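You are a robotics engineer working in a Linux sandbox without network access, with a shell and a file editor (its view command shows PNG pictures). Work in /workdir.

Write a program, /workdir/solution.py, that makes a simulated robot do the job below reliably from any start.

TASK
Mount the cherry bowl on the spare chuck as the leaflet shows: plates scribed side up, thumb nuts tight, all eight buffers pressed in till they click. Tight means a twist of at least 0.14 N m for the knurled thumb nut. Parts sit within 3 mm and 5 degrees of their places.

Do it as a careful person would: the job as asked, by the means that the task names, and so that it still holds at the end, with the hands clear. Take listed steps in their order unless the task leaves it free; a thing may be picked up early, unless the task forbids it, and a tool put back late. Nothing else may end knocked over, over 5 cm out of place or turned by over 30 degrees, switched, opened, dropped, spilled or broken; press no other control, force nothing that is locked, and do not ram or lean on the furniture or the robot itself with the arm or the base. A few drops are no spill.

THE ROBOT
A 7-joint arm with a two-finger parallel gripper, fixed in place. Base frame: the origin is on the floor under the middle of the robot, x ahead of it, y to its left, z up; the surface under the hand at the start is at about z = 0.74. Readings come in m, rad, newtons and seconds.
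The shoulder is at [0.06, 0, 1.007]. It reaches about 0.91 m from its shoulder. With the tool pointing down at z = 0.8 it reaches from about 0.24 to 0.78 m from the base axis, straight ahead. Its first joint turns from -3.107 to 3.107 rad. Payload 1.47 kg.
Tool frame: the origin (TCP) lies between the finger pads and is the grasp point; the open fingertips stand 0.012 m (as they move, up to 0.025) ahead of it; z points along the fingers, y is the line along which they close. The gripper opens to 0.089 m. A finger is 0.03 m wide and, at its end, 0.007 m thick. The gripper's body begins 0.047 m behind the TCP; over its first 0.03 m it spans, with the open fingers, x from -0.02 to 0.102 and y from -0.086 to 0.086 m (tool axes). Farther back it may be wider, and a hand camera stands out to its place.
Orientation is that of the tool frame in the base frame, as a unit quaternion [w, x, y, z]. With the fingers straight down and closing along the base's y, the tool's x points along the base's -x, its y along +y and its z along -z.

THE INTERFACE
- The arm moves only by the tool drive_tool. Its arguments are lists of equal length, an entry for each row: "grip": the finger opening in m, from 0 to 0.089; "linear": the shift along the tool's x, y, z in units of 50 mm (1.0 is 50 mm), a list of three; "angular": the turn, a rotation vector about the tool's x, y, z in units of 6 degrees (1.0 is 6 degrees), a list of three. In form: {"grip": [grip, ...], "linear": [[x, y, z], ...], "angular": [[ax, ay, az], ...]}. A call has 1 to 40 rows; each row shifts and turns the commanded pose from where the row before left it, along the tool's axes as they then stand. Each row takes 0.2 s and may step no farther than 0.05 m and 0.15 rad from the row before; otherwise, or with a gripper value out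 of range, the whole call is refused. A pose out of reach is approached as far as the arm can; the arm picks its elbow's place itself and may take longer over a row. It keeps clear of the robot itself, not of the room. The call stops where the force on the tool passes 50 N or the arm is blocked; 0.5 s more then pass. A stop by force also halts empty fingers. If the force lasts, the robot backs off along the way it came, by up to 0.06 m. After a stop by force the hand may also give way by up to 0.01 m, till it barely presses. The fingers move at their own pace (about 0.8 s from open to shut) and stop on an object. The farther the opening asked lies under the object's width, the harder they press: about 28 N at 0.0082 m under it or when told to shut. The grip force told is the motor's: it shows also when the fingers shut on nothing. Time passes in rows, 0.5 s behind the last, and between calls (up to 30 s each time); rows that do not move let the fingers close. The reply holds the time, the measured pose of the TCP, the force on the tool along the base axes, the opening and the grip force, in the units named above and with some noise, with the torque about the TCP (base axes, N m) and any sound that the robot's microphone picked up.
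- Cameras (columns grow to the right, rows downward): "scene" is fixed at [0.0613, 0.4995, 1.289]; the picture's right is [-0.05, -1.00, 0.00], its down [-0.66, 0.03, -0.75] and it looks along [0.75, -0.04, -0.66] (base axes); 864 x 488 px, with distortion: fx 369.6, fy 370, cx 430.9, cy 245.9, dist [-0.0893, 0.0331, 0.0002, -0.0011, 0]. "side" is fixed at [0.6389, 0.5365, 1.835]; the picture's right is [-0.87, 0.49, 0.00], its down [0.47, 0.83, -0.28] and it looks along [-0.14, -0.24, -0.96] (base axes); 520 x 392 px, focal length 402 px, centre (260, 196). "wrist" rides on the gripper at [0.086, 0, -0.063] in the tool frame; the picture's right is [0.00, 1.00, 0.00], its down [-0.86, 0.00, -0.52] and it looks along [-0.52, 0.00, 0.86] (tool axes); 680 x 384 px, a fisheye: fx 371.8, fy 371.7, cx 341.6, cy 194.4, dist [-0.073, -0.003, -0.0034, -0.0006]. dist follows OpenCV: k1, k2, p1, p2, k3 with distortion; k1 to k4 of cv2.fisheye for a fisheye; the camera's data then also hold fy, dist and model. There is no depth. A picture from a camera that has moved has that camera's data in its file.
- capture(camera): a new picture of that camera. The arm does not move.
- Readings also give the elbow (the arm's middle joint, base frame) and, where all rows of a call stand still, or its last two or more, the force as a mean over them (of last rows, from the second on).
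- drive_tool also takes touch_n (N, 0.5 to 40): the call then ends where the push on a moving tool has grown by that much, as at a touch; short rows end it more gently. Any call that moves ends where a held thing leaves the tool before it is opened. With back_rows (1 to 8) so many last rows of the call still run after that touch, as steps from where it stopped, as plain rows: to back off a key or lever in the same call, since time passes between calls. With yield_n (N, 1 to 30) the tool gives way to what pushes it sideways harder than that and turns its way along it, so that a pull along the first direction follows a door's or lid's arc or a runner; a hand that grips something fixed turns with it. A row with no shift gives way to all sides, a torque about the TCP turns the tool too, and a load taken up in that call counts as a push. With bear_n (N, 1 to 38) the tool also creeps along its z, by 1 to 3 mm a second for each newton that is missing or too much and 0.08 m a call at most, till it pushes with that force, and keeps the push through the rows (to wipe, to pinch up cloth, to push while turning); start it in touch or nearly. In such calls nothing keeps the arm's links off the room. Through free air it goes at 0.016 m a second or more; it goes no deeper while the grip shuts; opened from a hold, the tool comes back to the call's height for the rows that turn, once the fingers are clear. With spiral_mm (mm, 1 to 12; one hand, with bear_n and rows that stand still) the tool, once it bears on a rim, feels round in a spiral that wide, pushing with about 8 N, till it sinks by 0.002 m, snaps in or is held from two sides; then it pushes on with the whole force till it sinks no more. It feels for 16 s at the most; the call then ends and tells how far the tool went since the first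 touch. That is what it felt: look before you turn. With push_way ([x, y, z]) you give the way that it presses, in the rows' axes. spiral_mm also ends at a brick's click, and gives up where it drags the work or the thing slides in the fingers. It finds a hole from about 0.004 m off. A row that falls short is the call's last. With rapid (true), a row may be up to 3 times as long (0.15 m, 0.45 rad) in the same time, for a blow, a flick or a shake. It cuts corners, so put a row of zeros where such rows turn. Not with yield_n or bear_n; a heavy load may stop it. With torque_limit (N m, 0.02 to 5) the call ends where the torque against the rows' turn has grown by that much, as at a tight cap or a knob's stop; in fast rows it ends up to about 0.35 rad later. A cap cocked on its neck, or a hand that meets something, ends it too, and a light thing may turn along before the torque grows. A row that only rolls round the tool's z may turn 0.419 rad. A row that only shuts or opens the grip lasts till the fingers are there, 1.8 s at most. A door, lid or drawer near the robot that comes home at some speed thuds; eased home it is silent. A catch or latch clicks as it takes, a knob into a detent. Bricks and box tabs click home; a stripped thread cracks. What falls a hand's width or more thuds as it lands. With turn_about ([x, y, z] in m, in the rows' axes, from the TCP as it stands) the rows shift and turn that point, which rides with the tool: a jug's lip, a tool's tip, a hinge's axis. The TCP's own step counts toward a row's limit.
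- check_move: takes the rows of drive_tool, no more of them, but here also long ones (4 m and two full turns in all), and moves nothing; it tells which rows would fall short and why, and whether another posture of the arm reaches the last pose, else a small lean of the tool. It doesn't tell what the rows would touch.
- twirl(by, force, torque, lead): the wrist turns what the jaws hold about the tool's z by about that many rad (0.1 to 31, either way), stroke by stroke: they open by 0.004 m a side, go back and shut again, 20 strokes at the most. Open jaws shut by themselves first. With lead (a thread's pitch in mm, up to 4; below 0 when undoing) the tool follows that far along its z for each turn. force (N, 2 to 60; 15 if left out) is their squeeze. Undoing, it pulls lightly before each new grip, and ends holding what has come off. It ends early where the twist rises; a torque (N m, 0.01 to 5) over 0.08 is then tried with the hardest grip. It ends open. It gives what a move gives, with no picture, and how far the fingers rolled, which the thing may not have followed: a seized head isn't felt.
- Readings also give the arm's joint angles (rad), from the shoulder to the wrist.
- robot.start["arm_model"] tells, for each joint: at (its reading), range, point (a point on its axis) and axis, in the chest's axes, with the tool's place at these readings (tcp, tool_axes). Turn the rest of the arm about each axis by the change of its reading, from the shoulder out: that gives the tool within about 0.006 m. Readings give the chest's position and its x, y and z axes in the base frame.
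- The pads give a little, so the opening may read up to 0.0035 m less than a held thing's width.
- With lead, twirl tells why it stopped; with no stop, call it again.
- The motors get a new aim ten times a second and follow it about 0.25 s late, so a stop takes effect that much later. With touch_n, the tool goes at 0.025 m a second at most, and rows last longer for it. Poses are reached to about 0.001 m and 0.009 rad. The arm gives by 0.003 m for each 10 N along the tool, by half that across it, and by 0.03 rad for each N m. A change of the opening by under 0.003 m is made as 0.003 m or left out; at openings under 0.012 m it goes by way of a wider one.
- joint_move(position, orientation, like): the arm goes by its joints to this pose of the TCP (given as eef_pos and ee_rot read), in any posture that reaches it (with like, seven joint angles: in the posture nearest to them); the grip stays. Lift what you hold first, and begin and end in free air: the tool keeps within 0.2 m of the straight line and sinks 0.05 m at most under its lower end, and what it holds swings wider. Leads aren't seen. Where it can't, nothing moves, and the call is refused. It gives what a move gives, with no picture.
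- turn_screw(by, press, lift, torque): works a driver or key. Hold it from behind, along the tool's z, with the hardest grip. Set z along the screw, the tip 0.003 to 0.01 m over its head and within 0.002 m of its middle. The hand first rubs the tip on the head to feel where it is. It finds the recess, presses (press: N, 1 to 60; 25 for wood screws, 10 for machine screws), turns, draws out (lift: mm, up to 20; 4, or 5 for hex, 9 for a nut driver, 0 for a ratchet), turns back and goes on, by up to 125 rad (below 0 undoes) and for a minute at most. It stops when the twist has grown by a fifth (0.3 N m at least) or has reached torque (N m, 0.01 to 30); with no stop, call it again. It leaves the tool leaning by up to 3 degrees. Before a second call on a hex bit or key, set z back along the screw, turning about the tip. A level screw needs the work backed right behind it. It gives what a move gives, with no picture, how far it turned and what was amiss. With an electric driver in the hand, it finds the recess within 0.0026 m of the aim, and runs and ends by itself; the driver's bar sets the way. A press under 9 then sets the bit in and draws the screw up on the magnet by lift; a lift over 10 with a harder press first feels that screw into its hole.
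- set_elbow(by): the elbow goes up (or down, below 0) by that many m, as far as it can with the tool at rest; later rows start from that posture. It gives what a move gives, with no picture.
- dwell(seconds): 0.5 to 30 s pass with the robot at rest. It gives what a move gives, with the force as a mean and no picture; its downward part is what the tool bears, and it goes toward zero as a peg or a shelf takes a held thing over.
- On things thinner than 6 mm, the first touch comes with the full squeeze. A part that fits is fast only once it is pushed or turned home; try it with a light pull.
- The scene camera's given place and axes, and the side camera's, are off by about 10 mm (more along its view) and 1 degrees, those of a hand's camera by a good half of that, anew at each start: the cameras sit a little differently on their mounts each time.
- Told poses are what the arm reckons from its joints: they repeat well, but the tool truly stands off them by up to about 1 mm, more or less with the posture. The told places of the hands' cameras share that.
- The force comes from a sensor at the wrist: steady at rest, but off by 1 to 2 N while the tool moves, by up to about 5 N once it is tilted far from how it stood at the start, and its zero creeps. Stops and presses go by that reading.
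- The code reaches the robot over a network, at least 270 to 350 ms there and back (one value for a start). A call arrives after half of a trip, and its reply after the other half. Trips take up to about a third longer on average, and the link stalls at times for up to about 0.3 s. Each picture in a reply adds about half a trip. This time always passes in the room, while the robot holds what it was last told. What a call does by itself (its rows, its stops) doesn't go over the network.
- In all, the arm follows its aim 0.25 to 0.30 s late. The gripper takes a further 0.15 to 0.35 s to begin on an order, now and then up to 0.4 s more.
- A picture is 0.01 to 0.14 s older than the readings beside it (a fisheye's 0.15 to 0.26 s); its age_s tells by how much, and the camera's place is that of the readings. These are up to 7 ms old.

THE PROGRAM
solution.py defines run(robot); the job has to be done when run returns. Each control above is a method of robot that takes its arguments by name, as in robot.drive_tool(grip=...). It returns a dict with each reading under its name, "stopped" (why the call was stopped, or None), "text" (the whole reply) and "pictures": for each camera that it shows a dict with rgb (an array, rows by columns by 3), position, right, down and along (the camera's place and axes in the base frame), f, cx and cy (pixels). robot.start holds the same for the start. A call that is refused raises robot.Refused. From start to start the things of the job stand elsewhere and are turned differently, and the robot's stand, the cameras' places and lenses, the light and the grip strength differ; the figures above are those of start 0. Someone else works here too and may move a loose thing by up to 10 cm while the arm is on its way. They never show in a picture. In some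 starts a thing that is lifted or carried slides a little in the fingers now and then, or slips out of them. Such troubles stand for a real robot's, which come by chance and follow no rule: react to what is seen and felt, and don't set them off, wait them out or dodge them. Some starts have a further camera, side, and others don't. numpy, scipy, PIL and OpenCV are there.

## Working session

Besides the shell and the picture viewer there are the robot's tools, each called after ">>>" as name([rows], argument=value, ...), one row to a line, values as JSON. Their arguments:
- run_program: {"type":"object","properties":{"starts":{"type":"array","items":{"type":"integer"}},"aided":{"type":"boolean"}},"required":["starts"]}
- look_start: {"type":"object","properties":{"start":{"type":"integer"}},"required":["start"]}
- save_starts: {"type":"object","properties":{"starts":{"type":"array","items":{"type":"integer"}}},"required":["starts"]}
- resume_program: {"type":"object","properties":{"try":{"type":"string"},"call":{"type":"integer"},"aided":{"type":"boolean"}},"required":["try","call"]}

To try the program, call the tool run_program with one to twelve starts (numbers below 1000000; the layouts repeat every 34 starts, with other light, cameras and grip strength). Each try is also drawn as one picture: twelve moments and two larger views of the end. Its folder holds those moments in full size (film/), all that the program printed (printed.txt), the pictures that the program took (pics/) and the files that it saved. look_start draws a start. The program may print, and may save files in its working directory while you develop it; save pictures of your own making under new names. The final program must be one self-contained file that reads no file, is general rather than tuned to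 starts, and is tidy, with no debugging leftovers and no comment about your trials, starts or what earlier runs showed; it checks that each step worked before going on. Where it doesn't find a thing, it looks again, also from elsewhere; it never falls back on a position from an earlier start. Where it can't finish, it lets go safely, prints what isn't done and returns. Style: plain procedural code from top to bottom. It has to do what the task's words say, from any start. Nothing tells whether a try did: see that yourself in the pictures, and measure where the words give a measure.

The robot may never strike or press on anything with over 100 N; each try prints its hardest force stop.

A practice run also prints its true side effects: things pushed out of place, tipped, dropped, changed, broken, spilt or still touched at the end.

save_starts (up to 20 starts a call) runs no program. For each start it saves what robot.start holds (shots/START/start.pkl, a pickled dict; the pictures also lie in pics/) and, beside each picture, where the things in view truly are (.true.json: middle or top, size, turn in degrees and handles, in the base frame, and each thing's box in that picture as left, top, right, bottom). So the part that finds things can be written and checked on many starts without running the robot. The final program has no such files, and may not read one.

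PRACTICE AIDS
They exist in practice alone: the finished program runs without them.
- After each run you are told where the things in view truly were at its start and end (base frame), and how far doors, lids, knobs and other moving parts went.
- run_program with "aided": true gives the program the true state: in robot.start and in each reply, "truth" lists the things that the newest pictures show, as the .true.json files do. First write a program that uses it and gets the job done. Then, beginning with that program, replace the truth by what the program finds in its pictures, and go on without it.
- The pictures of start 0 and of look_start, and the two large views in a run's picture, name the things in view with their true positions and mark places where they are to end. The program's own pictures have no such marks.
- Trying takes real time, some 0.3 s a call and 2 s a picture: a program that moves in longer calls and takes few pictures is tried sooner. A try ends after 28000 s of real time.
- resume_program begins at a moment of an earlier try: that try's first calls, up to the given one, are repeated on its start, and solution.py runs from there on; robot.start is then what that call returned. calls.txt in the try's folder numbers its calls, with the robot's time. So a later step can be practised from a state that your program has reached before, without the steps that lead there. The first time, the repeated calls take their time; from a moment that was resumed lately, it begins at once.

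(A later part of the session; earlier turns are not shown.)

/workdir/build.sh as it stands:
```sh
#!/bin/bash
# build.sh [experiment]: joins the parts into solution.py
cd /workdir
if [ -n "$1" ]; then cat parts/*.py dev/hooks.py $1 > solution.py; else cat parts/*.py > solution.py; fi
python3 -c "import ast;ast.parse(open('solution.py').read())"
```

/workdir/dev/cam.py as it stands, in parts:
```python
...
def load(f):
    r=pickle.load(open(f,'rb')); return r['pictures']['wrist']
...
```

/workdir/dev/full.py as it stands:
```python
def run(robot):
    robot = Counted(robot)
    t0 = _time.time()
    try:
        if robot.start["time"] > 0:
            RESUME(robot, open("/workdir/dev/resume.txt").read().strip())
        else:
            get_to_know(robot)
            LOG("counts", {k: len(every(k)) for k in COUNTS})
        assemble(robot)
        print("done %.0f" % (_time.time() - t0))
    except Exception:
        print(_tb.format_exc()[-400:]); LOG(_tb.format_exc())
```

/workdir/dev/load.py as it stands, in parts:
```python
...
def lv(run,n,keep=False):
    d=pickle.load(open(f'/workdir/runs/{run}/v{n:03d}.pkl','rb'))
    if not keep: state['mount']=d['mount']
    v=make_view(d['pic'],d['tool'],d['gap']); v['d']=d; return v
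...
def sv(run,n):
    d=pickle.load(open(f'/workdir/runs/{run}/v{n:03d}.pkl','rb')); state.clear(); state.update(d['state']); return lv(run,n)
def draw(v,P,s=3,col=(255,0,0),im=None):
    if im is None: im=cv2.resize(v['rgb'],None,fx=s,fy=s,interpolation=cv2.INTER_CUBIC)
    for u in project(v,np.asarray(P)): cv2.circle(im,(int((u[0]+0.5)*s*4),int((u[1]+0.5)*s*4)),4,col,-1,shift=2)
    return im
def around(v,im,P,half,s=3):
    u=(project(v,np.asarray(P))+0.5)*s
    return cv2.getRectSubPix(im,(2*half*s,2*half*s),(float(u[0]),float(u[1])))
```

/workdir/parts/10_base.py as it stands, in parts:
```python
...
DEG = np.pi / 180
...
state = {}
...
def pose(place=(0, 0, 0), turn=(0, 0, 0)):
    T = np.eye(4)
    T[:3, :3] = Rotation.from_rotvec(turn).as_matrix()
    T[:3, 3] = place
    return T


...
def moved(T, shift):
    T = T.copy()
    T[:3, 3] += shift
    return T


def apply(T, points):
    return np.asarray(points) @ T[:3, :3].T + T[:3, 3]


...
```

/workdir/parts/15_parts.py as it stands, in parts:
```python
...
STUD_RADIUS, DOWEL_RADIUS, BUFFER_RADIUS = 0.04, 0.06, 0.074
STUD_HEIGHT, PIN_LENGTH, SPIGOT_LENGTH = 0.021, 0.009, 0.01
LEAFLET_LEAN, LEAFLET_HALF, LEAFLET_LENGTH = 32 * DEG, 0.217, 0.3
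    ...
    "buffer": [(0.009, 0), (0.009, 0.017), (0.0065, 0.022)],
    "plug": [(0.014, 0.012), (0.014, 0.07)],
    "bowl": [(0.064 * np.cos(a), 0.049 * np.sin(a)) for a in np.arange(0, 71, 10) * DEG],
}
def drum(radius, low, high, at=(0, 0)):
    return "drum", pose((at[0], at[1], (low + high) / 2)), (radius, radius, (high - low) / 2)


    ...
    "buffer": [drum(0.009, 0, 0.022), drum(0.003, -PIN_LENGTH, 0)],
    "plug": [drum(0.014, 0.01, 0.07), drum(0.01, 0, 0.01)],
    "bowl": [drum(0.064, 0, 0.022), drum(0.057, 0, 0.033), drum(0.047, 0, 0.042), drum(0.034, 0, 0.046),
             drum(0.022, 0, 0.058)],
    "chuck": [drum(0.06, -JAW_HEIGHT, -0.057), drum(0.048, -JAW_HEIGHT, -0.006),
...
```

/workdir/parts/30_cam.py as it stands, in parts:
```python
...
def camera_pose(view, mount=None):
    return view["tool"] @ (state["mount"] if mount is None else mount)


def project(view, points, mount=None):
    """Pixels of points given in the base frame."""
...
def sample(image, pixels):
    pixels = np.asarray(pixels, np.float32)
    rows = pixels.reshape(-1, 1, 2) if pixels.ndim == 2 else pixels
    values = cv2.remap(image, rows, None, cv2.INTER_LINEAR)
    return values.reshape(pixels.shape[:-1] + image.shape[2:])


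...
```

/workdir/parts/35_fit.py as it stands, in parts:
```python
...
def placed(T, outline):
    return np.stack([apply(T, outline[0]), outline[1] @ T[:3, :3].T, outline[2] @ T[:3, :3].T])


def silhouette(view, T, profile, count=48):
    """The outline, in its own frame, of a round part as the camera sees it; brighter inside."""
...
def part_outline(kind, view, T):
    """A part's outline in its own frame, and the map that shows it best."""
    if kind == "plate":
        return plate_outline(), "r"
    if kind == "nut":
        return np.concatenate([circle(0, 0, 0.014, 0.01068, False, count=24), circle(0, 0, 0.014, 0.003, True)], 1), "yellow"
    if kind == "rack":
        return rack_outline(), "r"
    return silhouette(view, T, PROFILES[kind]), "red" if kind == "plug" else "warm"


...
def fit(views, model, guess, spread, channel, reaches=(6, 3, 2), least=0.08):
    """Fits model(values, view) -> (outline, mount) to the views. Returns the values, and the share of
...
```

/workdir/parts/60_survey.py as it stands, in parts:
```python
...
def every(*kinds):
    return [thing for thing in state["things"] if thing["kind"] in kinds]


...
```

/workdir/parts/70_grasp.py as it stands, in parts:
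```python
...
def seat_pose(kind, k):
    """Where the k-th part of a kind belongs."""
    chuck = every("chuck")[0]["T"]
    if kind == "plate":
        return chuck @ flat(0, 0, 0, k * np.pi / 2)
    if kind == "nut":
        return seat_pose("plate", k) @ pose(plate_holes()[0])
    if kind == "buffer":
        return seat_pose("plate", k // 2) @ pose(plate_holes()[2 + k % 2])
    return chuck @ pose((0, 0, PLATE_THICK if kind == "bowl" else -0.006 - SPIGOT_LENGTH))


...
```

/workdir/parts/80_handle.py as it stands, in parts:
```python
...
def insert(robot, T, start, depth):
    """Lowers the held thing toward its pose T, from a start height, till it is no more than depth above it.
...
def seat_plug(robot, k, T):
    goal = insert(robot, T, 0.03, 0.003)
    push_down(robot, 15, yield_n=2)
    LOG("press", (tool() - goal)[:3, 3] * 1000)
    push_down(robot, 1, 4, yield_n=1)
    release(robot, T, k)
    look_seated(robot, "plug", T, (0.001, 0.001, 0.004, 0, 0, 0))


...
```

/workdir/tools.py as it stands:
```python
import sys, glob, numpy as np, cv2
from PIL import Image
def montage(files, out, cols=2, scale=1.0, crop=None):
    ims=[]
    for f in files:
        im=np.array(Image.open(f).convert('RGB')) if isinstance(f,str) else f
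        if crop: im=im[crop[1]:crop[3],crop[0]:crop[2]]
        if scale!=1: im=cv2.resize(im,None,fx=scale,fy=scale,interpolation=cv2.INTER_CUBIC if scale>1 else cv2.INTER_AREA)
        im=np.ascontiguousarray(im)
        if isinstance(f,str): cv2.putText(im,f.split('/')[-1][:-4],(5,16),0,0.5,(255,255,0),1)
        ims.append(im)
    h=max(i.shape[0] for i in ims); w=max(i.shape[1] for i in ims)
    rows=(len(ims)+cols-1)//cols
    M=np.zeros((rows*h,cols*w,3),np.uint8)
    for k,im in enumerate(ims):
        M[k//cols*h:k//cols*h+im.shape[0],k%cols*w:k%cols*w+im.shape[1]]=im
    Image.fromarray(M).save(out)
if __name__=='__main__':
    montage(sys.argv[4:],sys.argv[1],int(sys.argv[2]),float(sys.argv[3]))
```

View /workdir/tmp/m.png

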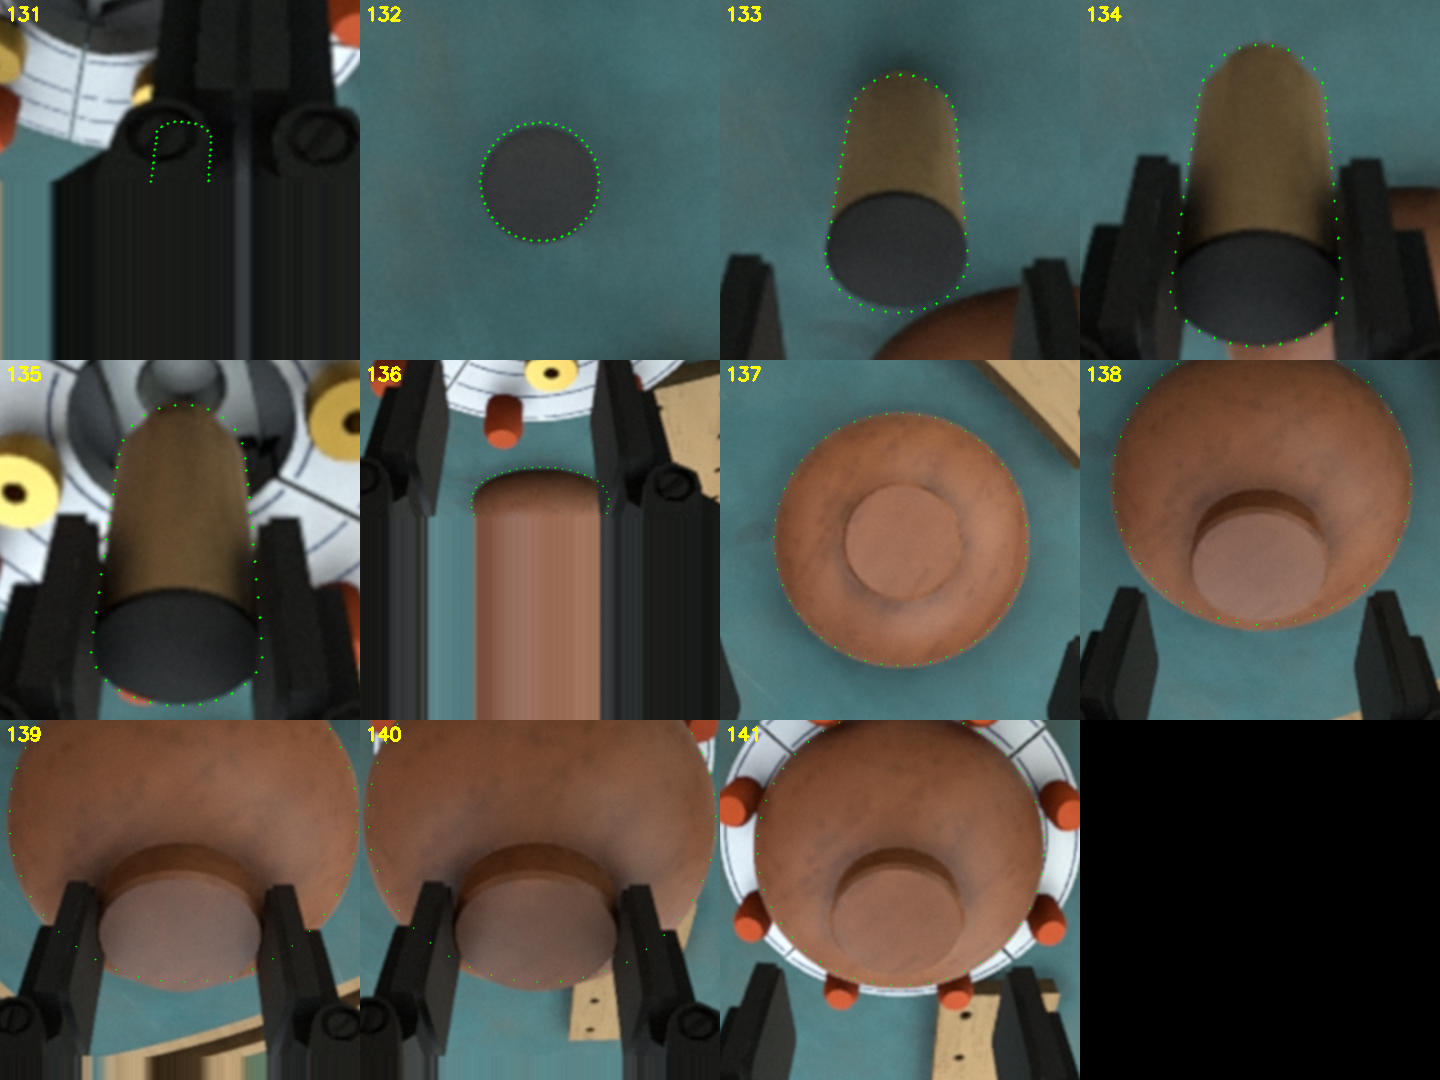

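```bash
cd /workdir && cat > tmp/a.py <<'E'
exec(open('/workdir/dev/load.py').read())
V={}
for n in range(132,142):
    v=sv('017_start0',n); kind='plug' if n<137 else 'bowl'; th=every(kind)[0]
    v['T']=v['tool']@th['in_hand'] if state['held'] else th['T']; V[n]=v
def run(ns,prof,g,sp,ch):
    views=[V[n] for n in ns]
    for i,v in enumerate(views): v['i']=i
    k=len(g)
    def model(x,v):
        T=moved(v['T'],(x[k+2*v['i']],x[k+1+2*v['i']],0)); return placed(T,silhouette(v,T,prof(x))),None
    x,s=fit(views,model,list(g)+[0]*2*len(ns),list(sp)+[0.001]*2*len(ns),ch,(6,4,3,2,2)); print(x*1000,s)
run([137,138,141],lambda x:[(x[0]*np.cos(a),x[1]+x[2]*np.sin(a)) for a in np.arange(0,71,10)*DEG]+[(x[0],0)],[0.064,0.002,0.049],[0.002,0.005,0.005],'warm')
run([137,138,139,141],lambda x:[(x[0]*np.cos(a),x[1]*np.sin(a)) for a in np.arange(0,71,10)*DEG],[0.064,0.049],[0.002,0.005],'warm')
for ch in ('red','warm'):
  run([132,133,134],lambda x:[(x[0],x[1]),(x[0],x[2]),(x[3],0)],[0.014,0.016,0.07,0.009],[0.001,0.004,0.001,0.002],ch)
v=V[133]
for ch in ('red','warm','g','r'): print(ch,[round(float(sample(v[ch],project(v,apply(v['T'],[p])))[0]),2) for p in ((0,0,0.07),(0,0,0.03),(0,0.04,0))])
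E
python3 tmp/a.py
```

```text
[64.0674  2.5404 49.5541  0.1928 -1.0095 -0.4784 -0.8629 -0.8461 -0.0173] 0.8865248226950354
[64.7029 52.0454  0.1822 -1.0285 -0.7694 -1.4167  0.225  -0.809  -0.8358 -0.7608] 0.8277777777777777
[13.644  14.5823 69.9989  8.2056 -0.022  -0.8683  0.5465  1.6503  0.237  -0.3883] 0.7615384615384615
[13.9093 14.5095 69.4607  8.7853 -0.0805 -0.9082  0.1964  1.0048 -0.1094 -0.9318] 0.9
red [0.33, 0.55, -0.01]
warm [-0.02, 0.15, -0.32]
g [0.48, 0.69, 0.97]
r [0.46, 0.84, 0.65]
```

```bash
cd /workdir && python3 - <<'E'
def sub(f,a,b):
    s=open(f).read(); assert s.count(a)==1,(f,a,s.count(a)); open(f,'w').write(s.replace(a,b))
sub('parts/15_parts.py','STUD_HEIGHT, PIN_LENGTH, SPIGOT_LENGTH = 0.021, 0.009, 0.01','STUD_HEIGHT, PIN_LENGTH, BORE_FLOOR = 0.021, 0.009, -0.022')
sub('parts/15_parts.py','"plug": [(0.014, 0.012), (0.014, 0.07)],','"plug": [(0.009, 0), (0.014, 0.0145), (0.014, 0.0697)],')
sub('parts/15_parts.py','[(0.064 * np.cos(a), 0.049 * np.sin(a)) for a in np.arange(0, 71, 10) * DEG],','[(0.064, 0)] + [(0.064 * np.cos(a), 0.0025 + 0.0495 * np.sin(a)) for a in np.arange(0, 71, 10) * DEG],')
sub('parts/15_parts.py','[drum(0.014, 0.01, 0.07), drum(0.01, 0, 0.01)]','[drum(0.014, 0.014, 0.07), drum(0.01, 0, 0.014)]')
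sub('parts/15_parts.py','''[drum(0.064, 0, 0.022), drum(0.057, 0, 0.033), drum(0.047, 0, 0.042), drum(0.034, 0, 0.046),
             drum(0.022, 0, 0.058)]''','''[drum(0.064, 0, 0.024), drum(0.057, 0, 0.035), drum(0.047, 0, 0.043), drum(0.036, 0, 0.047),
             drum(0.022, 0, 0.058)]''')
sub('parts/70_grasp.py','-0.006 - SPIGOT_LENGTH','BORE_FLOOR')
sub('parts/35_fit.py','"red" if kind == "plug" else "warm"','"warm"')
sub('parts/80_handle.py','goal = insert(robot, T, 0.03, 0.003)','goal = insert(robot, T, 0.03, 0.003)')
E
cat > S <<'E'
#!/usr/bin/env python3
import sys,glob,re,os
pats=sys.argv[1:] or [sorted(glob.glob('/workdir/runs/*'))[-1].split('/')[-1][:3]]
ds=[d for d in sorted(glob.glob('/workdir/runs/*')) if any((p.split('-')[0]<=os.path.basename(d)[:3]<=p.split('-')[-1]) for p in pats)]
for d in ds:
    if not os.path.exists(d+'/log.txt'): print(d,'no log'); continue
    L=open(d+'/log.txt').read().split('\n'); out=[]; n={'direct':0,'aside':0,'spiral':0}; sn=0
    for l in L:
        w=l.split()
        if len(w)<3: continue
        h=w[1]; nums=[float(x) for x in re.findall(r'-?\d+\.?\d*(?:e-\d+)?',' '.join(w[3:]))] if w[2] in('grip','seated','hover') else []
        if w[2]=='snap': sn=w[3]
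        if w[2]=='PART': n[w[-1]]=n.get(w[-1],0)+1
        if w[2]=='spiral': n['spiral']+=1
        if w[2]=='counts':
            if re.findall(r'\d+',' '.join(w[3:]))!=['4','4','8','1','1']: out.append(' '.join(w[2:]))
        if w[2] in('SETBACK','NO','NOTE'): out.append(h+' v%s '%sn+' '.join(w[3 if w[2]!='NO' else 2:])[:90])
        if w[2]=='grip' and nums[-1]>0.35 and (max(map(abs,nums[:3]))>2.5 or max(map(abs,nums[3:6]))>3): out.append(h+' v%s grip %s %s'%(sn,w[3],[round(x,1) for x in nums]))
        if w[2]=='seated' and (nums[-1]<0.4 or max(map(abs,nums[:3]))>3): out.append(h+' v%s seated %s %s'%(sn,w[3],[round(x,1) for x in nums]))
        if 'heard' in l and 'snap' not in l.split('heard')[1][:12]: out.append(h+' '+l[l.index('heard'):][:40])
        if 'passed its limit' in l or 'blocked' in l or 'out of reach' in l: out.append(h+' v%s '%sn+l[l.index("['") if "['" in l else l.index('["') if '["' in l else 0:][:90]) if w[2]!='SETBACK' else 0
        if 'Error' in l or 'Failed' in l and 'raise' not in l: out.append(l[:150])
    last=[l for l in L if re.match(r'\d+ #',l)][-1].split()
    print(os.path.basename(d),last[0],last[1],n,open(d+'/printed.txt').read().strip().split('\n')[-1][:80] if os.path.exists(d+'/printed.txt') else '')
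    m=int(os.environ.get('N',8))
    for o in out[:m]: print('     ',o)
    if len(out)>m: print('      ... %d more'%(len(out)-m))
E
chmod +x S; ./S 017; ./build.sh dev/full.py
```

```text
017_start0 2122 #546 {'direct': 4, 'aside': 1, 'spiral': 0} done 250
      #524 v136 seated plug [0.1, 1.3, 2.4, -0.0, -0.0, -0.0, 0.2]
```

>>> run_program(starts=[1,2,3,4,5,6])

```text
start 1: the program ran to its end; ended at 2043 s after 508 calls; force stops 0; side effects: none; picture: runs/018_start1/film.png
truly, at the start (base frame, m): quarter plate middle [0.379, 0.17, 0.746], turned -9.0 degrees; quarter plate middle [0.58, 0.145, 0.746], turned -175.0 degrees; quarter plate middle [0.507, 0.46, 0.746], turned -92.0 degrees; quarter plate middle [0.73, 0.325, 0.746], turned 170.0 degrees; padded support plug middle [0.724, -0.316, 0.775], turned -43.0 degrees; upturned cherry bowl middle [0.341, -0.035, 0.769], turned 171.0 degrees; knurled thumb nut middle [0.422, 0.339, 0.747], turned 127.0 degrees; knurled thumb nut middle [0.498, 0.313, 0.747], turned 140.0 degrees; knurled thumb nut middle [0.371, 0.344, 0.747], turned 100.0 degrees; knurled thumb nut middle [0.305, 0.133, 0.747], turned -131.0 degrees; rubber buffer middle [0.455, 0.134, 0.749], turned 150.0 degrees; rubber buffer middle [0.378, -0.224, 0.749], turned 152.0 degrees; rubber buffer middle [0.657, -0.014, 0.749], turned -69.0 degrees; rubber buffer middle [0.531, -0.413, 0.749], turned -33.0 degrees; rubber buffer middle [0.474, -0.147, 0.749], turned 166.0 degrees; rubber buffer middle [0.428, -0.296, 0.749], turned 69.0 degrees
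truly, at the end (base frame, m): quarter plate middle [0.558, 0.012, 0.812], turned 0.0 degrees; quarter plate middle [0.453, 0.012, 0.812], turned -180.0 degrees; quarter plate middle [0.505, -0.039, 0.812], turned -90.0 degrees; quarter plate middle [0.505, 0.065, 0.812], turned 90.0 degrees; padded support plug middle [0.504, 0.012, 0.819], turned 21.0 degrees; upturned cherry bowl middle [0.504, 0.013, 0.847], turned 155.0 degrees; knurled thumb nut middle [0.465, 0.013, 0.825], turned 75.0 degrees; knurled thumb nut middle [0.505, 0.053, 0.825], turned 104.0 degrees; knurled thumb nut middle [0.505, -0.027, 0.825], turned 35.0 degrees; knurled thumb nut middle [0.545, 0.013, 0.825], turned -168.0 degrees; rubber buffer middle [0.477, 0.081, 0.824], turned 120.0 degrees; rubber buffer middle [0.534, 0.082, 0.824], turned 90.0 degrees; rubber buffer middle [0.534, -0.055, 0.824], turned -76.0 degrees; rubber buffer middle [0.437, -0.016, 0.824], turned -137.0 degrees; rubber buffer middle [0.477, -0.056, 0.824], turned -132.0 degrees; rubber buffer middle [0.574, -0.016, 0.824], turned -31.0 degrees
done 1974

start 2: the program ran to its end; ended at 2025 s after 530 calls; force stops 0; side effects: none; picture: runs/018_start2/film.png
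truly, at the start (base frame, m): quarter plate middle [0.337, -0.105, 0.746], turned 100.0 degrees; quarter plate middle [0.436, 0.04, 0.746], turned -46.0 degrees; quarter plate middle [0.744, 0.268, 0.746], turned 18.0 degrees; quarter plate middle [0.502, 0.256, 0.746], turned 91.0 degrees; padded support plug middle [0.509, -0.248, 0.775], turned -96.0 degrees; upturned cherry bowl middle [0.409, -0.326, 0.769], turned -5.0 degrees; knurled thumb nut middle [0.32, 0.198, 0.747], turned -173.0 degrees; knurled thumb nut middle [0.548, 0.057, 0.747], turned -173.0 degrees; knurled thumb nut middle [0.376, 0.288, 0.747], turned 143.0 degrees; knurled thumb nut middle [0.472, 0.341, 0.747], turned 157.0 degrees; rubber buffer middle [0.587, -0.14, 0.749], turned -140.0 degrees; rubber buffer middle [0.527, -0.193, 0.749], turned -80.0 degrees; rubber buffer middle [0.347, -0.431, 0.749], turned -99.0 degrees; rubber buffer middle [0.406, -0.19, 0.749], turned 25.0 degrees; rubber buffer middle [0.587, 0.144, 0.749], turned 110.0 degrees; rubber buffer middle [0.646, -0.184, 0.749], turned 25.0 degrees
truly, at the end (base frame, m): quarter plate middle [0.453, -0.088, 0.812], turned 180.0 degrees; quarter plate middle [0.557, -0.087, 0.812], turned 0.0 degrees; quarter plate middle [0.505, -0.139, 0.812], turned -90.0 degrees; quarter plate middle [0.505, -0.035, 0.812], turned 90.0 degrees; padded support plug middle [0.504, -0.088, 0.819], turned -67.0 degrees; upturned cherry bowl middle [0.504, -0.087, 0.847], turned 40.0 degrees; knurled thumb nut middle [0.505, -0.047, 0.825], turned 134.0 degrees; knurled thumb nut middle [0.505, -0.127, 0.825], turned 166.0 degrees; knurled thumb nut middle [0.465, -0.087, 0.825], turned 82.0 degrees; knurled thumb nut middle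 [0.545, -0.087, 0.825], turned 91.0 degrees; rubber buffer middle [0.437, -0.059, 0.824], turned 161.0 degrees; rubber buffer middle [0.477, -0.155, 0.824], turned -92.0 degrees; rubber buffer middle [0.534, -0.155, 0.824], turned -61.0 degrees; rubber buffer middle [0.437, -0.116, 0.824], turned -138.0 degrees; rubber buffer middle [0.477, -0.019, 0.824], turned 104.0 degrees; rubber buffer middle [0.573, -0.059, 0.824], turned 5.0 degrees
done 1893

start 3: the program ran to its end; ended at 2957 s after 780 calls; force stops 1, the hardest at 50 N; side effects: none; picture: runs/018_start3/film.png
truly, at the start (base frame, m): quarter plate middle [0.421, 0.135, 0.746], turned 102.0 degrees; quarter plate middle [0.36, 0.588, 0.746], turned 74.0 degrees; quarter plate middle [0.305, 0.266, 0.746], turned 60.0 degrees; quarter plate middle [0.565, 0.611, 0.746], turned -128.0 degrees; padded support plug middle [0.695, -0.091, 0.775], turned -14.0 degrees; upturned cherry bowl middle [0.374, -0.008, 0.769], turned -95.0 degrees; knurled thumb nut middle [0.533, 0.388, 0.747], turned 49.0 degrees; knurled thumb nut middle [0.349, 0.485, 0.747], turned 12.0 degrees; knurled thumb nut middle [0.297, 0.681, 0.747], turned -102.0 degrees; knurled thumb nut middle [0.58, 0.353, 0.747], turned 44.0 degrees; rubber buffer middle [0.57, 0.193, 0.749], turned 138.0 degrees; rubber buffer middle [0.331, -0.123, 0.749], turned -118.0 degrees; rubber buffer middle [0.317, 0.162, 0.749], turned 92.0 degrees; rubber buffer middle [0.508, -0.078, 0.749], turned -59.0 degrees; rubber buffer middle [0.418, 0.374, 0.749], turned 109.0 degrees; rubber buffer middle [0.632, -0.087, 0.749], turned 109.0 degrees
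truly, at the end (base frame, m): quarter plate middle [0.403, 0.263, 0.812], turned -180.0 degrees; quarter plate middle [0.507, 0.263, 0.812], turned -1.0 degrees; quarter plate middle [0.455, 0.315, 0.812], turned 90.0 degrees; quarter plate middle [0.455, 0.21, 0.812], turned -90.0 degrees; padded support plug middle [0.565, 0.178, 0.754], turned 47.0 degrees; upturned cherry bowl middle [0.374, -0.008, 0.769], turned -95.0 degrees; knurled thumb nut middle [0.455, 0.303, 0.825], turned 57.0 degrees; knurled thumb nut middle [0.495, 0.263, 0.825], turned -34.0 degrees; knurled thumb nut middle [0.455, 0.223, 0.825], turned -141.0 degrees; knurled thumb nut middle [0.415, 0.263, 0.825], turned 40.0 degrees; rubber buffer middle [0.523, 0.291, 0.824], turned 79.0 degrees; rubber buffer middle [0.386, 0.291, 0.824], turned 149.0 degrees; rubber buffer middle [0.483, 0.194, 0.824], turned -60.0 degrees; rubber buffer middle [0.387, 0.234, 0.824], turned -176.0 degrees; rubber buffer middle [0.427, 0.331, 0.824], turned 116.0 degrees; rubber buffer middle [0.523, 0.235, 0.824], turned -4.0 degrees
Traceback (most recent call last):
  File "solution.py", line 1423, in run
    assemble(robot)
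    ~~~~~~~~^^^^^^^
  File "solution.py", line 1370, in assemble
    raise Failed("%d of the %ss could not be seated" % (len(free_seats(kind)), kind))
<run_path>.Failed: 1 of the plugs could not be seated

start 4: the program ran to its end; ended at 2200 s after 571 calls; force stops 0; side effects: none; picture: runs/018_start4/film.png
truly, at the start (base frame, m): quarter plate middle [0.458, 0.324, 0.746], turned 94.0 degrees; quarter plate middle [0.615, 0.332, 0.746], turned -103.0 degrees; quarter plate middle [0.477, 0.613, 0.746], turned -93.0 degrees; quarter plate middle [0.635, 0.43, 0.746], turned 94.0 degrees; padded support plug middle [0.352, 0.307, 0.775], turned -94.0 degrees; upturned cherry bowl middle [0.452, -0.062, 0.769], turned -51.0 degrees; knurled thumb nut middle [0.404, 0.404, 0.747], turned -179.0 degrees; knurled thumb nut middle [0.445, 0.444, 0.747], turned 109.0 degrees; knurled thumb nut middle [0.511, 0.422, 0.747], turned 106.0 degrees; knurled thumb nut middle [0.715, 0.519, 0.747], turned 30.0 degrees; rubber buffer middle [0.602, 0.217, 0.75], turned 42.0 degrees; rubber buffer middle [0.543, -0.186, 0.749], turned 165.0 degrees; rubber buffer middle [0.378, 0.148, 0.749], turned -180.0 degrees; rubber buffer middle [0.665, 0.063, 0.749], turned -155.0 degrees; rubber buffer middle [0.427, 0.13, 0.749], turned -55.0 degrees; rubber buffer middle [0.677, 0.155, 0.749], turned 2.0 degrees
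truly, at the end (base frame, m): quarter plate middle [0.555, 0.215, 0.812], turned 90.0 degrees; quarter plate middle [0.555, 0.111, 0.812], turned -90.0 degrees; quarter plate middle [0.503, 0.162, 0.812], turned 179.0 degrees; quarter plate middle [0.607, 0.163, 0.812], turned 0.0 degrees; padded support plug middle [0.554, 0.162, 0.819], turned -109.0 degrees; upturned cherry bowl middle [0.554, 0.162, 0.847], turned -21.0 degrees; knurled thumb nut middle [0.555, 0.203, 0.825], turned 153.0 degrees; knurled thumb nut middle [0.595, 0.163, 0.825], turned 73.0 degrees; knurled thumb nut middle [0.515, 0.163, 0.825], turned 72.0 degrees; knurled thumb nut middle [0.555, 0.123, 0.825], turned -85.0 degrees; rubber buffer middle [0.623, 0.191, 0.824], turned 130.0 degrees; rubber buffer middle [0.486, 0.134, 0.824], turned -109.0 degrees; rubber buffer middle [0.527, 0.095, 0.824], turned -115.0 degrees; rubber buffer middle [0.583, 0.094, 0.824], turned -70.0 degrees; rubber buffer middle [0.526, 0.231, 0.824], turned 115.0 degrees; rubber buffer middle [0.624, 0.135, 0.824], turned -132.0 degrees
done 2066

start 5: the program ran to its end; ended at 2231 s after 510 calls; force stops 0; side effects: none; picture: runs/018_start5/film.png
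truly, at the start (base frame, m): quarter plate middle [0.431, 0.343, 0.746], turned 113.0 degrees; quarter plate middle [0.341, -0.083, 0.746], turned 103.0 degrees; quarter plate middle [0.32, 0.164, 0.746], turned 143.0 degrees; quarter plate middle [0.518, 0.13, 0.746], turned 4.0 degrees; padded support plug middle [0.448, 0.061, 0.775], turned 151.0 degrees; upturned cherry bowl middle [0.449, -0.415, 0.769], turned 49.0 degrees; knurled thumb nut middle [0.612, 0.206, 0.747], turned 129.0 degrees; knurled thumb nut middle [0.581, 0.304, 0.747], turned -140.0 degrees; knurled thumb nut middle [0.504, 0.033, 0.747], turned 59.0 degrees; knurled thumb nut middle [0.532, 0.252, 0.747], turned 166.0 degrees; rubber buffer middle [0.606, -0.461, 0.749], turned -72.0 degrees; rubber buffer middle [0.602, -0.171, 0.749], turned -90.0 degrees; rubber buffer middle [0.654, -0.037, 0.749], turned 67.0 degrees; rubber buffer middle [0.487, -0.208, 0.749], turned 126.0 degrees; rubber buffer middle [0.599, -0.023, 0.749], turned 102.0 degrees; rubber buffer middle [0.719, -0.287, 0.749], turned 1.0 degrees
truly, at the end (base frame, m): quarter plate middle [0.505, -0.035, 0.812], turned 90.0 degrees; quarter plate middle [0.453, -0.088, 0.812], turned -180.0 degrees; quarter plate middle [0.505, -0.139, 0.812], turned -90.0 degrees; quarter plate middle [0.557, -0.087, 0.812], turned 0.0 degrees; padded support plug middle [0.448, 0.061, 0.775], turned 151.0 degrees; upturned cherry bowl middle [0.449, -0.415, 0.769], turned 49.0 degrees; knurled thumb nut middle [0.505, -0.127, 0.825], turned 103.0 degrees; knurled thumb nut middle [0.646, 0.087, 0.751], turned -96.0 degrees; knurled thumb nut middle [0.505, -0.047, 0.825], turned 56.0 degrees; knurled thumb nut middle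 [0.545, -0.087, 0.825], turned 118.0 degrees; rubber buffer middle [0.606, -0.461, 0.749], turned -72.0 degrees; rubber buffer middle [0.602, -0.171, 0.749], turned -90.0 degrees; rubber buffer middle [0.654, -0.037, 0.749], turned 67.0 degrees; rubber buffer middle [0.391, -0.293, 0.749], turned -163.0 degrees; rubber buffer middle [0.633, 0.006, 0.749], turned 12.0 degrees; rubber buffer middle [0.719, -0.287, 0.749], turned 1.0 degrees
Traceback (most recent call last):
  File "solution.py", line 1423, in run
    assemble(robot)
    ~~~~~~~~^^^^^^^
  File "solution.py", line 1370, in assemble
    raise Failed("%d of the %ss could not be seated" % (len(free_seats(kind)), kind))
<run_path>.Failed: 1 of the nuts could not be seated

start 6: the program ran to its end; ended at 499 s after 191 calls; force stops 0; side effects: none; picture: runs/018_start6/film.png
truly, at the start (base frame, m): quarter plate middle [0.4, 0.223, 0.746], turned 85.0 degrees; quarter plate middle [0.581, 0.15, 0.746], turned 83.0 degrees; quarter plate middle [0.346, -0.046, 0.746], turned -29.0 degrees; quarter plate middle [0.487, 0.375, 0.746], turned 148.0 degrees; padded support plug middle [0.52, 0.075, 0.775], turned -96.0 degrees; upturned cherry bowl middle [0.405, -0.37, 0.769], turned 79.0 degrees; knurled thumb nut middle [0.579, 0.051, 0.747], turned -12.0 degrees; knurled thumb nut middle [0.587, 0.257, 0.747], turned -134.0 degrees; knurled thumb nut middle [0.626, -0.038, 0.747], turned -167.0 degrees; knurled thumb nut middle [0.297, 0.286, 0.747], turned 21.0 degrees; rubber buffer middle [0.379, -0.146, 0.749], turned 176.0 degrees; rubber buffer middle [0.405, -0.219, 0.749], turned -24.0 degrees; rubber buffer middle [0.522, -0.177, 0.749], turned -142.0 degrees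; rubber buffer middle [0.463, -0.239, 0.749], turned 163.0 degrees; rubber buffer middle [0.635, -0.106, 0.749], turned -172.0 degrees; rubber buffer middle [0.467, -0.121, 0.749], turned -21.0 degrees
truly, at the end (base frame, m): quarter plate middle [0.505, 0.015, 0.812], turned 91.0 degrees; quarter plate middle [0.453, -0.037, 0.812], turned -179.0 degrees; quarter plate middle [0.557, -0.037, 0.812], turned 0.0 degrees; quarter plate middle [0.487, 0.375, 0.746], turned 148.0 degrees; padded support plug middle [0.508, 0.263, 0.775], turned -96.0 degrees; upturned cherry bowl middle [0.405, -0.37, 0.769], turned 79.0 degrees; knurled thumb nut middle [0.477, 0.113, 0.747], turned 28.0 degrees; knurled thumb nut middle [0.587, 0.257, 0.747], turned -134.0 degrees; knurled thumb nut middle [0.659, -0.037, 0.747], turned -169.0 degrees; knurled thumb nut middle [0.297, 0.286, 0.747], turned 21.0 degrees; rubber buffer middle [0.379, -0.146, 0.749], turned 176.0 degrees; rubber buffer middle [0.405, -0.219, 0.749], turned -24.0 degrees; rubber buffer middle [0.522, -0.177, 0.749], turned -142.0 degrees; rubber buffer middle [0.463, -0.239, 0.749], turned 163.0 degrees; rubber buffer middle [0.635, -0.106, 0.749], turned -172.0 degrees; rubber buffer middle [0.322, -0.248, 0.749], turned -90.0 degrees
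Traceback (most recent call last):
  File "solution.py", line 1423, in run
    assemble(robot)
    ~~~~~~~~^^^^^^^
  File "solution.py", line 1370, in assemble
    raise Failed("%d of the %ss could not be seated" % (len(free_seats(kind)), kind))
<run_path>.Failed: 1 of the plates could not be seated
```

```bash
cd /workdir; ./S 018-023
```

```text
018_start1 2040 #508 {'direct': 18, 'aside': 7, 'spiral': 4} done 1974
      #97 v34 grip plate [4.7, 1.5, 0.6, 1.4, 1.6, 2.9, 0.6]
      #488 v130 seated plug [-0.6, -0.2, -0.0, -0.0, -0.0, 0.0, 0.1]
018_start2 2022 #530 {'direct': 18, 'aside': 6, 'spiral': 1} done 1893
      #133 v43 grip plate [-3.6, 0.7, 0.3, -0.1, 0.8, -2.4, 0.6]
      #458 v122 ['out of reach, approached as far as the arm can: row 5 (row 5: the arm is stretched; shor
      #510 v135 seated plug [-0.8, -0.4, 0.0, -0.0, -0.0, -0.0, 0.2]
018_start3 2956 #780 {'direct': 17, 'aside': 18, 'spiral': 5} <run_path>.Failed: 1 of the plugs could not be seated
      #91 v30 grip plate [-0.3, 0.1, 2.7, 1.4, 0.7, 1.7, 0.6]
      #108 v35 grip plate [0.0, -0.1, 3.7, 0.5, -0.1, -2.0, 0.6]
      #148 heard: thud', 'stopped in row 17: the he
      #148 v45 the plate slipped out of the fingers
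      #461 v121 ['stopped in row 6: the force on the tool passed its limit at 50 N (the readings are from 
      #608 heard: thud', 'stopped in row 25: the he
      #608 v156 the plug slipped out of the fingers
      <run_path>.Failed: 1 of the plugs could not be seated
018_start4 2198 #571 {'direct': 18, 'aside': 8, 'spiral': 1} done 2066
      #38 v18 the buffer is not where it was
      #70 v26 the buffer is not where it was
      #75 v28 the buffer is not where it was
      #151 v49 grip plate [4.8, -1.2, 1.2, -1.0, 1.4, -3.0, 0.6]
      #551 v148 seated plug [-0.4, -0.5, -0.6, -0.0, 0.0, -0.0, 0.3]
018_start5 2231 #510 {'direct': 10, 'aside': 0, 'spiral': 0} <run_path>.Failed: 1 of the nuts could not be seated
      #99 heard: thud', 'stopped in row 9: the hel
      #99 v33 the plate slipped out of the fingers
      #225 heard: thud', 'stopped in row 19: the he
      #225 v67 the nut slipped out of the fingers
      #238 heard: thud', 'stopped in row 6: the hel
      #238 v71 the nut slipped out of the fingers
      #368 v124 ["out of reach, approached as far as the arm can: row 2 (row 2: the arm would meet the rob
      #368 v124 the arm did not get to its goal (out of reach)
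      ... 2 more
018_start6 499 #191 {'direct': 4, 'aside': 0, 'spiral': 0} <run_path>.Failed: 1 of the plates could not be seated
      counts {'plate': 4, 'nut': 4, 'buffer': 8, 'plug': 0, 'bowl': 1}
      #54 v21 the nut slipped out of the fingers
      #151 v47 ['out of reach, approached as far as the arm can: row 26 (row 26: joint 1, 7 at its end (1
      #151 v47 the arm did not get to its goal (out of reach)
      #153 v47 ['out of reach, approached as far as the arm can: row 9 (row 9: joint 1, 7 at its end (1 i
      #153 v47 the arm did not get to its goal (out of reach)
      #154 v47 ['out of reach, approached as far as the arm can: row 1 (row 1: joint 1, 7 at its end (1 i
      #155 v47 ['out of reach, approached as far as the arm can: row 2 (row 2: joint 1, 7 at its end (1 i
      ... 56 more
```

```bash
cd /workdir && cat > LL <<'E'
#!/bin/bash
# LL run from to
d=$(ls -d /workdir/runs/$1* | tail -1)
sed -e 's/; the commanded pose[^]]*//' -e 's/ M \[[^]]*\]//' -e 's/: the force on the tool changed by as much as was asked/ TOUCH/' -e "s/, 'push_way': \[[^]]*\]//" -e 's/  */ /g' $d/log.txt | { [ -n "$Q" ] && cat || sed -e 's/ q \[[^]]*\]//'; } | awk -v a=$2 -v b=$3 '{split($2,n,"#"); if (n[2]>=a && n[2]<=b) print}' | grep -v CHECKP | cut -c1-${W:-200}
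E
chmod +x LL; W=260 ./LL 018_start3 146 148; ./LL 018_start3 606 608; ./LL 018_start5 97 99; ./LL 018_start5 223 225;  ./LL 018_start5 236 238; ./LL 018_start6 49 55; Q=1 W=300 ./LL 018_start6 144 152
```

```text
436 #146 drive 3 [0.533, 0.5643, 0.8017] F [0.2, -0.9, -1.2] gap 0.0581 27.5 
437 #147 snap 45
437 #147 grip plate [-0.6589, 1.0303, 0.3034] [-2.6674, 0.1825, -1.0398] 0.6324
437 #148 drive 31 [0.5082, 0.5383, 0.8587] F [-0.3, -0.7, 0.5] gap 0.0095 2.1 ['heard: thud', 'stopped in row 17: the held thing left the tool]
442 #148 SETBACK the plate slipped out of the fingers
2274 #606 drive 3 [0.6946, -0.0913, 0.8505] F [-0.9, -0.5, -0.6] gap 0.0281 27.8 
2276 #607 snap 156
2276 #607 grip plug [-0.7338, 0.4623, 0.0] [-0.0, 0.0, 0.0] 0.6944
2276 #608 drive 39 [0.5569, 0.1881, 0.9428] F [-0.7, -0.4, -0.3] gap 0.0 20.6 ['heard: thud', 'stopped in row 25: the held thing left the tool]
2282 #608 SETBACK the plug slipped out of the fingers
291 #97 drive 3 [0.5193, 0.1299, 0.7976] F [0.1, -0.8, -1.5] gap 0.0611 27.5 
293 #98 snap 33
293 #98 grip plate [-0.5595, -0.2208, -0.1266] [0.7903, 0.4973, 0.2866] 0.6471
293 #99 drive 25 [0.5433, 0.0614, 0.8532] F [0.0, -0.8, -0.1] gap 0.0499 1.3 ['heard: thud', 'stopped in row 9: the held thing left the tool]
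296 #99 SETBACK the plate slipped out of the fingers
1047 #223 drive 3 [0.5804, 0.3045, 0.8032] F [0.1, -0.5, -0.6] gap 0.0218 27.8 
1048 #224 snap 67
1048 #224 grip nut [-0.0414, 0.115, -0.0] [-0.0, 0.0, 0.0] 1.0
1048 #225 drive 37 [0.5654, 0.0736, 0.8712] F [-0.2, -0.2, 0.0] gap 0.0 20.0 ['heard: thud', 'stopped in row 19: the held thing left the tool]
1053 #225 SETBACK the nut slipped out of the fingers
1077 #236 drive 3 [0.5739, 0.0978, 0.8027] F [0.2, -0.4, -0.3] gap 0.0218 28.1 
1078 #237 snap 71
1078 #237 grip nut [-0.8072, 0.0868, -0.0] [-0.0, -0.0, -0.0] 1.0
1078 #238 drive 24 [0.5644, 0.0676, 0.8906] F [-0.1, -0.6, 0.4] gap 0.0 23.0 ['heard: thud', 'stopped in row 6: the held thing left the tool]
1081 #238 SETBACK the nut slipped out of the fingers
163 #49 drive 19 [0.6253, -0.0368, 0.8029] F [-0.2, -0.1, 0.0] gap 0.0363 0.1 
172 #50 snap 21
172 #50 hover nut 0.1963 0.9773
172 #51 drive 3 {'touch_n': 4} [0.6267, -0.0374, 0.7673] F [-0.1, -0.5, -0.2] gap 0.0363 0.0 
176 #52 drive 1 [0.6267, -0.0374, 0.7675] F [0.0, -0.4, 0.0] gap 0.022 27.7 
177 #53 drive 2 [0.6267, -0.0374, 0.7675] F [0.0, -0.4, -0.1] gap 0.022 28.0 
179 #54 drive 3 [0.6264, -0.0379, 0.8035] F [-0.1, -0.2, -0.4] gap 0.0 21.0 ['stopped in row 3: the held thing left the tool]
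180 #54 SETBACK the nut slipped out of the fingers
180 #55 drive 3 [0.6266, -0.0384, 0.834] F [-0.4, -0.3, -0.3] gap 0.0 20.5 
418 #144 drive 13 {'touch_n': 4} [0.5051, 0.0168, 0.8462] F [0.0, -0.8, -1.7] gap 0.0612 27.4 q [1.8, -0.7, -1.6, 2.2, -0.9, 1.0, 0.7] ["stopped in row 6 TOUCH]
420 #144 touch [-0.0286, 0.0747, 16.7145]
420 #145 drive 8 {'bear_n': 5, 'yield_n': 1.5} [0.5048, 0.0168, 0.8306] F [0.3, -0.2, -1.6] gap 0.0612 27.2 q [1.8, -0.8, -1.7, 2.3, -0.9, 1.0, 0.7] 
423 #145 bear [-0.3286, 0.0747, 1.1145]
423 #146 drive 1 [0.5056, 0.0163, 0.8307] F [0.1, -0.2, -0.3] gap 0.0744 0.1 q [1.8, -0.8, -1.7, 2.3, -0.9, 1.0, 0.7] 
424 #147 drive 4 [0.505, 0.0168, 0.8755] F [0.2, -0.4, -0.3] gap 0.0744 0.1 q [1.7, -0.7, -1.6, 2.2, -0.8, 1.1, 0.6] 
426 #148 snap 46
426 #148 seated plate [0.2197, -0.7412, 0.1776] [0.8854, 0.7063, 0.2541] 0.7586
426 #149 drive 40 [0.4491, 0.3748, 0.8443] F [0.2, -0.2, -0.2] gap 0.0884 0.1 q [2.9, -0.6, -2.0, 2.1, -1.4, 0.9, 1.8] 
436 #150 snap 47
436 #150 PART plate [0.4841, 0.3768, 0.746] direct
436 #151 drive 34 [0.4875, 0.3656, 0.8445] F [0.1, -0.1, -0.1] gap 0.0744 0.0 q [3.1, -0.7, -2.2, 1.8, -0.8, 1.0, 3.1] ['out of reach, approached as far as the arm can: row 26 (row 26: joint 1, 7 at its end (1 is at the shoulder); short by 0.004 m and 0.035 rad)']
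444 #151 SETBACK the arm did not get to its goal (out of reach)
444 #152 drive 4 [0.4876, 0.3654, 0.8846] F [0.4, -0.2, -0.1] gap 0.0744 0.1 q [3.0, -0.6, -2.1, 1.8, -0.7, 1.1, 3.0] 
```

```bash
cd /workdir && python3 - <<'E'
import re,glob,numpy as np
for d in sorted(glob.glob('runs/018*')):
    Q=[(int(re.search(r'#(\d+)',l).group(1)),eval(re.search(r' q (\[[^]]*\])',l).group(1)),eval(re.search(r'(\[[^]]*\]) F',l).group(1))) for l in open(d+'/log.txt') if ' q [' in l]
    q=np.array([x[1] for x in Q]); print(d,np.percentile(abs(q[:,2]),[50,90,99,100]))
    if d.endswith('6'):
        last=0
        for n,a,p in Q:
            if abs(a[2]-last)>0.25 and n<150: print(n,a,p); last=a[2]
E
```

```text
runs/018_start1 [0.3 0.9 2.  2.2]
runs/018_start2 [0.2 0.6 1.2 1.3]
runs/018_start3 [0.2 0.5 0.9 1.1]
runs/018_start4 [0.4 1.  1.2 1.3]
runs/018_start5 [0.4 2.  2.2 2.4]
runs/018_start6 [1.6 2.4 2.5 2.5]
1 [0.5, -0.7, -0.4, 2.5, -0.5, 0.9, 0.4] [0.4648, -0.0298, 1.0787]
3 [0.7, -0.0, -0.8, 2.0, 0.0, 0.7, -0.1] [0.6441, -0.0363, 1.0728]
5 [0.4, -0.4, -0.4, 2.7, -1.2, 0.4, 1.4] [0.4666, 0.0203, 0.9055]
7 [0.7, 0.1, -1.0, 2.2, 0.4, 0.8, -1.3] [0.5319, -0.076, 0.887]
13 [1.6, 0.4, -1.8, 2.4, 0.7, 0.7, -0.6] [0.4897, -0.0755, 0.8787]
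19 [1.0, 1.1, -1.5, 1.8, 0.9, 1.5, 1.9] [0.5443, -0.0564, 0.8771]
25 [1.1, -0.0, -1.2, 2.2, 0.4, 0.4, -0.7] [0.6059, -0.0449, 0.9637]
27 [0.6, -0.7, -0.7, 2.6, -0.4, 0.9, -0.3] [0.4206, -0.0227, 0.9641]
58 [0.3, 0.3, -1.0, 2.2, 0.8, 1.2, -2.5] [0.4631, -0.1575, 0.8428]
67 [0.8, -0.3, -1.7, 2.6, -0.7, 0.6, -1.8] [0.3232, -0.2449, 0.7843]
70 [0.6, -0.4, -1.4, 2.6, -0.6, 0.7, -1.8] [0.323, -0.2456, 0.8109]
71 [1.9, -0.8, -2.0, 1.9, -0.3, 0.9, -1.4] [0.6166, -0.0719, 0.8436]
73 [2.5, -0.7, -2.4, 1.8, -0.5, 0.9, -0.5] [0.6243, -0.0367, 0.8034]
84 [2.1, 0.2, -2.0, 2.4, 0.5, 0.6, -0.8] [0.5087, 0.0668, 0.8851]
99 [2.4, 0.3, -2.5, 2.9, 0.4, 0.6, 1.7] [0.3469, -0.0465, 0.7978]
114 [2.8, -0.6, -2.1, 1.9, -1.1, 1.3, 2.3] [0.561, 0.1836, 0.8437]
123 [1.5, -1.1, -1.4, 2.4, -1.1, 1.4, -0.8] [0.4518, -0.0366, 0.8616]
132 [2.0, -0.3, -1.1, 2.6, -1.2, 0.8, 2.0] [0.364, 0.2344, 0.8438]
134 [2.3, -0.6, -1.8, 2.4, -0.9, 0.8, 1.3] [0.3998, 0.2254, 0.7977]
```

```bash
cd /workdir && cat > tmp/a.py <<'E'
exec(open('/workdir/dev/load.py').read())
ims=[]
for run,n in (('018_start3',46),('018_start3',157),('018_start5',34),('018_start5',68),('018_start5',72),('018_start6',22)):
    im=pickle.load(open(f'/workdir/runs/{run}/v{n:03d}.pkl','rb'))['pic']['rgb'].copy(); cv2.putText(im,run[4:]+' %d'%n,(5,20),0,0.6,(255,255,0),2); ims.append(im)
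tools.montage(ims,'tmp/m.png',3,0.75)
E
python3 tmp/a.py
```

```text
(no output)
```

View /workdir/tmp/m.png

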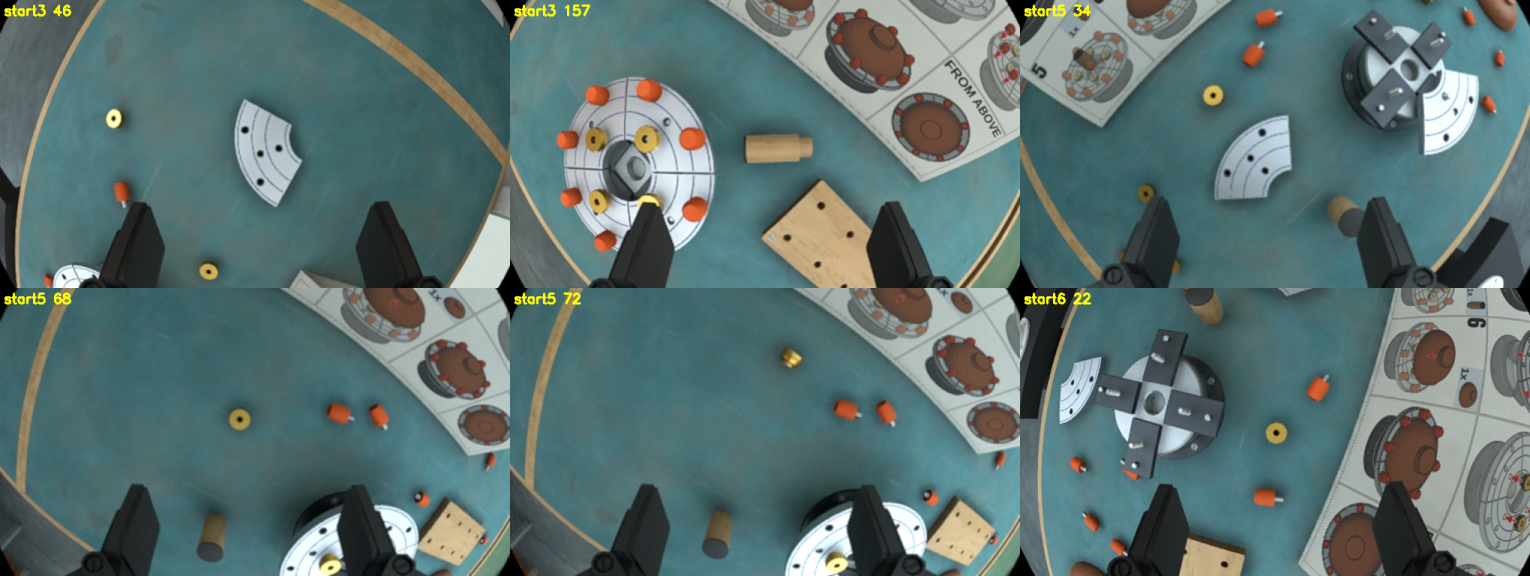

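```bash
cd /workdir && cat > tmp/a.py <<'E'
exec(open('/workdir/dev/load.py').read())
ims=[]
best=[]
for n in range(72,125):
    v=sv('018_start5',n); p=np.array([0.646,0.087,0.751]); u=project(v,p)
    if 40<u[0]<640 and 40<u[1]<344 and sample(v['free'],u[None])[0]>0.9: best.append((np.linalg.norm(p-camera_pose(v)[:3,3]),n))
print(sorted(best)[:6])
for _,n in sorted(best)[:3]:
    v=sv('018_start5',n); ims.append(around(v,draw(v,np.zeros((1,3)),6),(0.646,0.087,0.751),30,6))
v=sv('018_start5',70); ims.append(cv2.resize(around(v,draw(v,np.zeros((1,3)),6),(0.574,0.098,0.747),50,6),(360,360)))
v=sv('018_start5',71); ims.append(cv2.resize(around(v,draw(v,np.zeros((1,3)),6),apply(v['tool'],(0,0,0.02)),50,6),(360,360)))
v=sv('018_start3',157); ims.append(cv2.resize(around(v,draw(v,np.zeros((1,3)),6),(0.565,0.178,0.754),60,6),(360,360)))
tools.montage(ims,'tmp/m.png',3,1)
E
python3 tmp/a.py; python3 -c "
import json
for t in json.load(open('/workdir/shots/0/pics/000_scene.true.json'))['things']:
    if t['name'].split()[-1] in ('nut','plug'): print(t)
" | sort -u | cut -c1-250 | sed -n '1p;$p'
```

```text
[(np.float64(0.27878728526799385), 72), (np.float64(0.35744551924891815), 108), (np.float64(0.3583126751191042), 90), (np.float64(0.3599764572892709), 111), (np.float64(0.36074005194433345), 93), (np.float64(0.3611352366243726), 75)]
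{'name': 'knurled thumb nut', 'centre': [0.493, 0.477, 0.747], 'size': [0.022, 0.022, 0.014], 'yaw': 128.0, 'tilt': 0, 'foot_top_z': [0.74, 0.754], 'box': [423, 304, 435, 317]}
{'name': 'padded support plug', 'centre': [0.429, 0.058, 0.775], 'size': [0.028, 0.028, 0.07], 'yaw': 59.0, 'tilt': 0, 'foot_top_z': [0.74, 0.81], 'box': [656, 300, 687, 335]}
```

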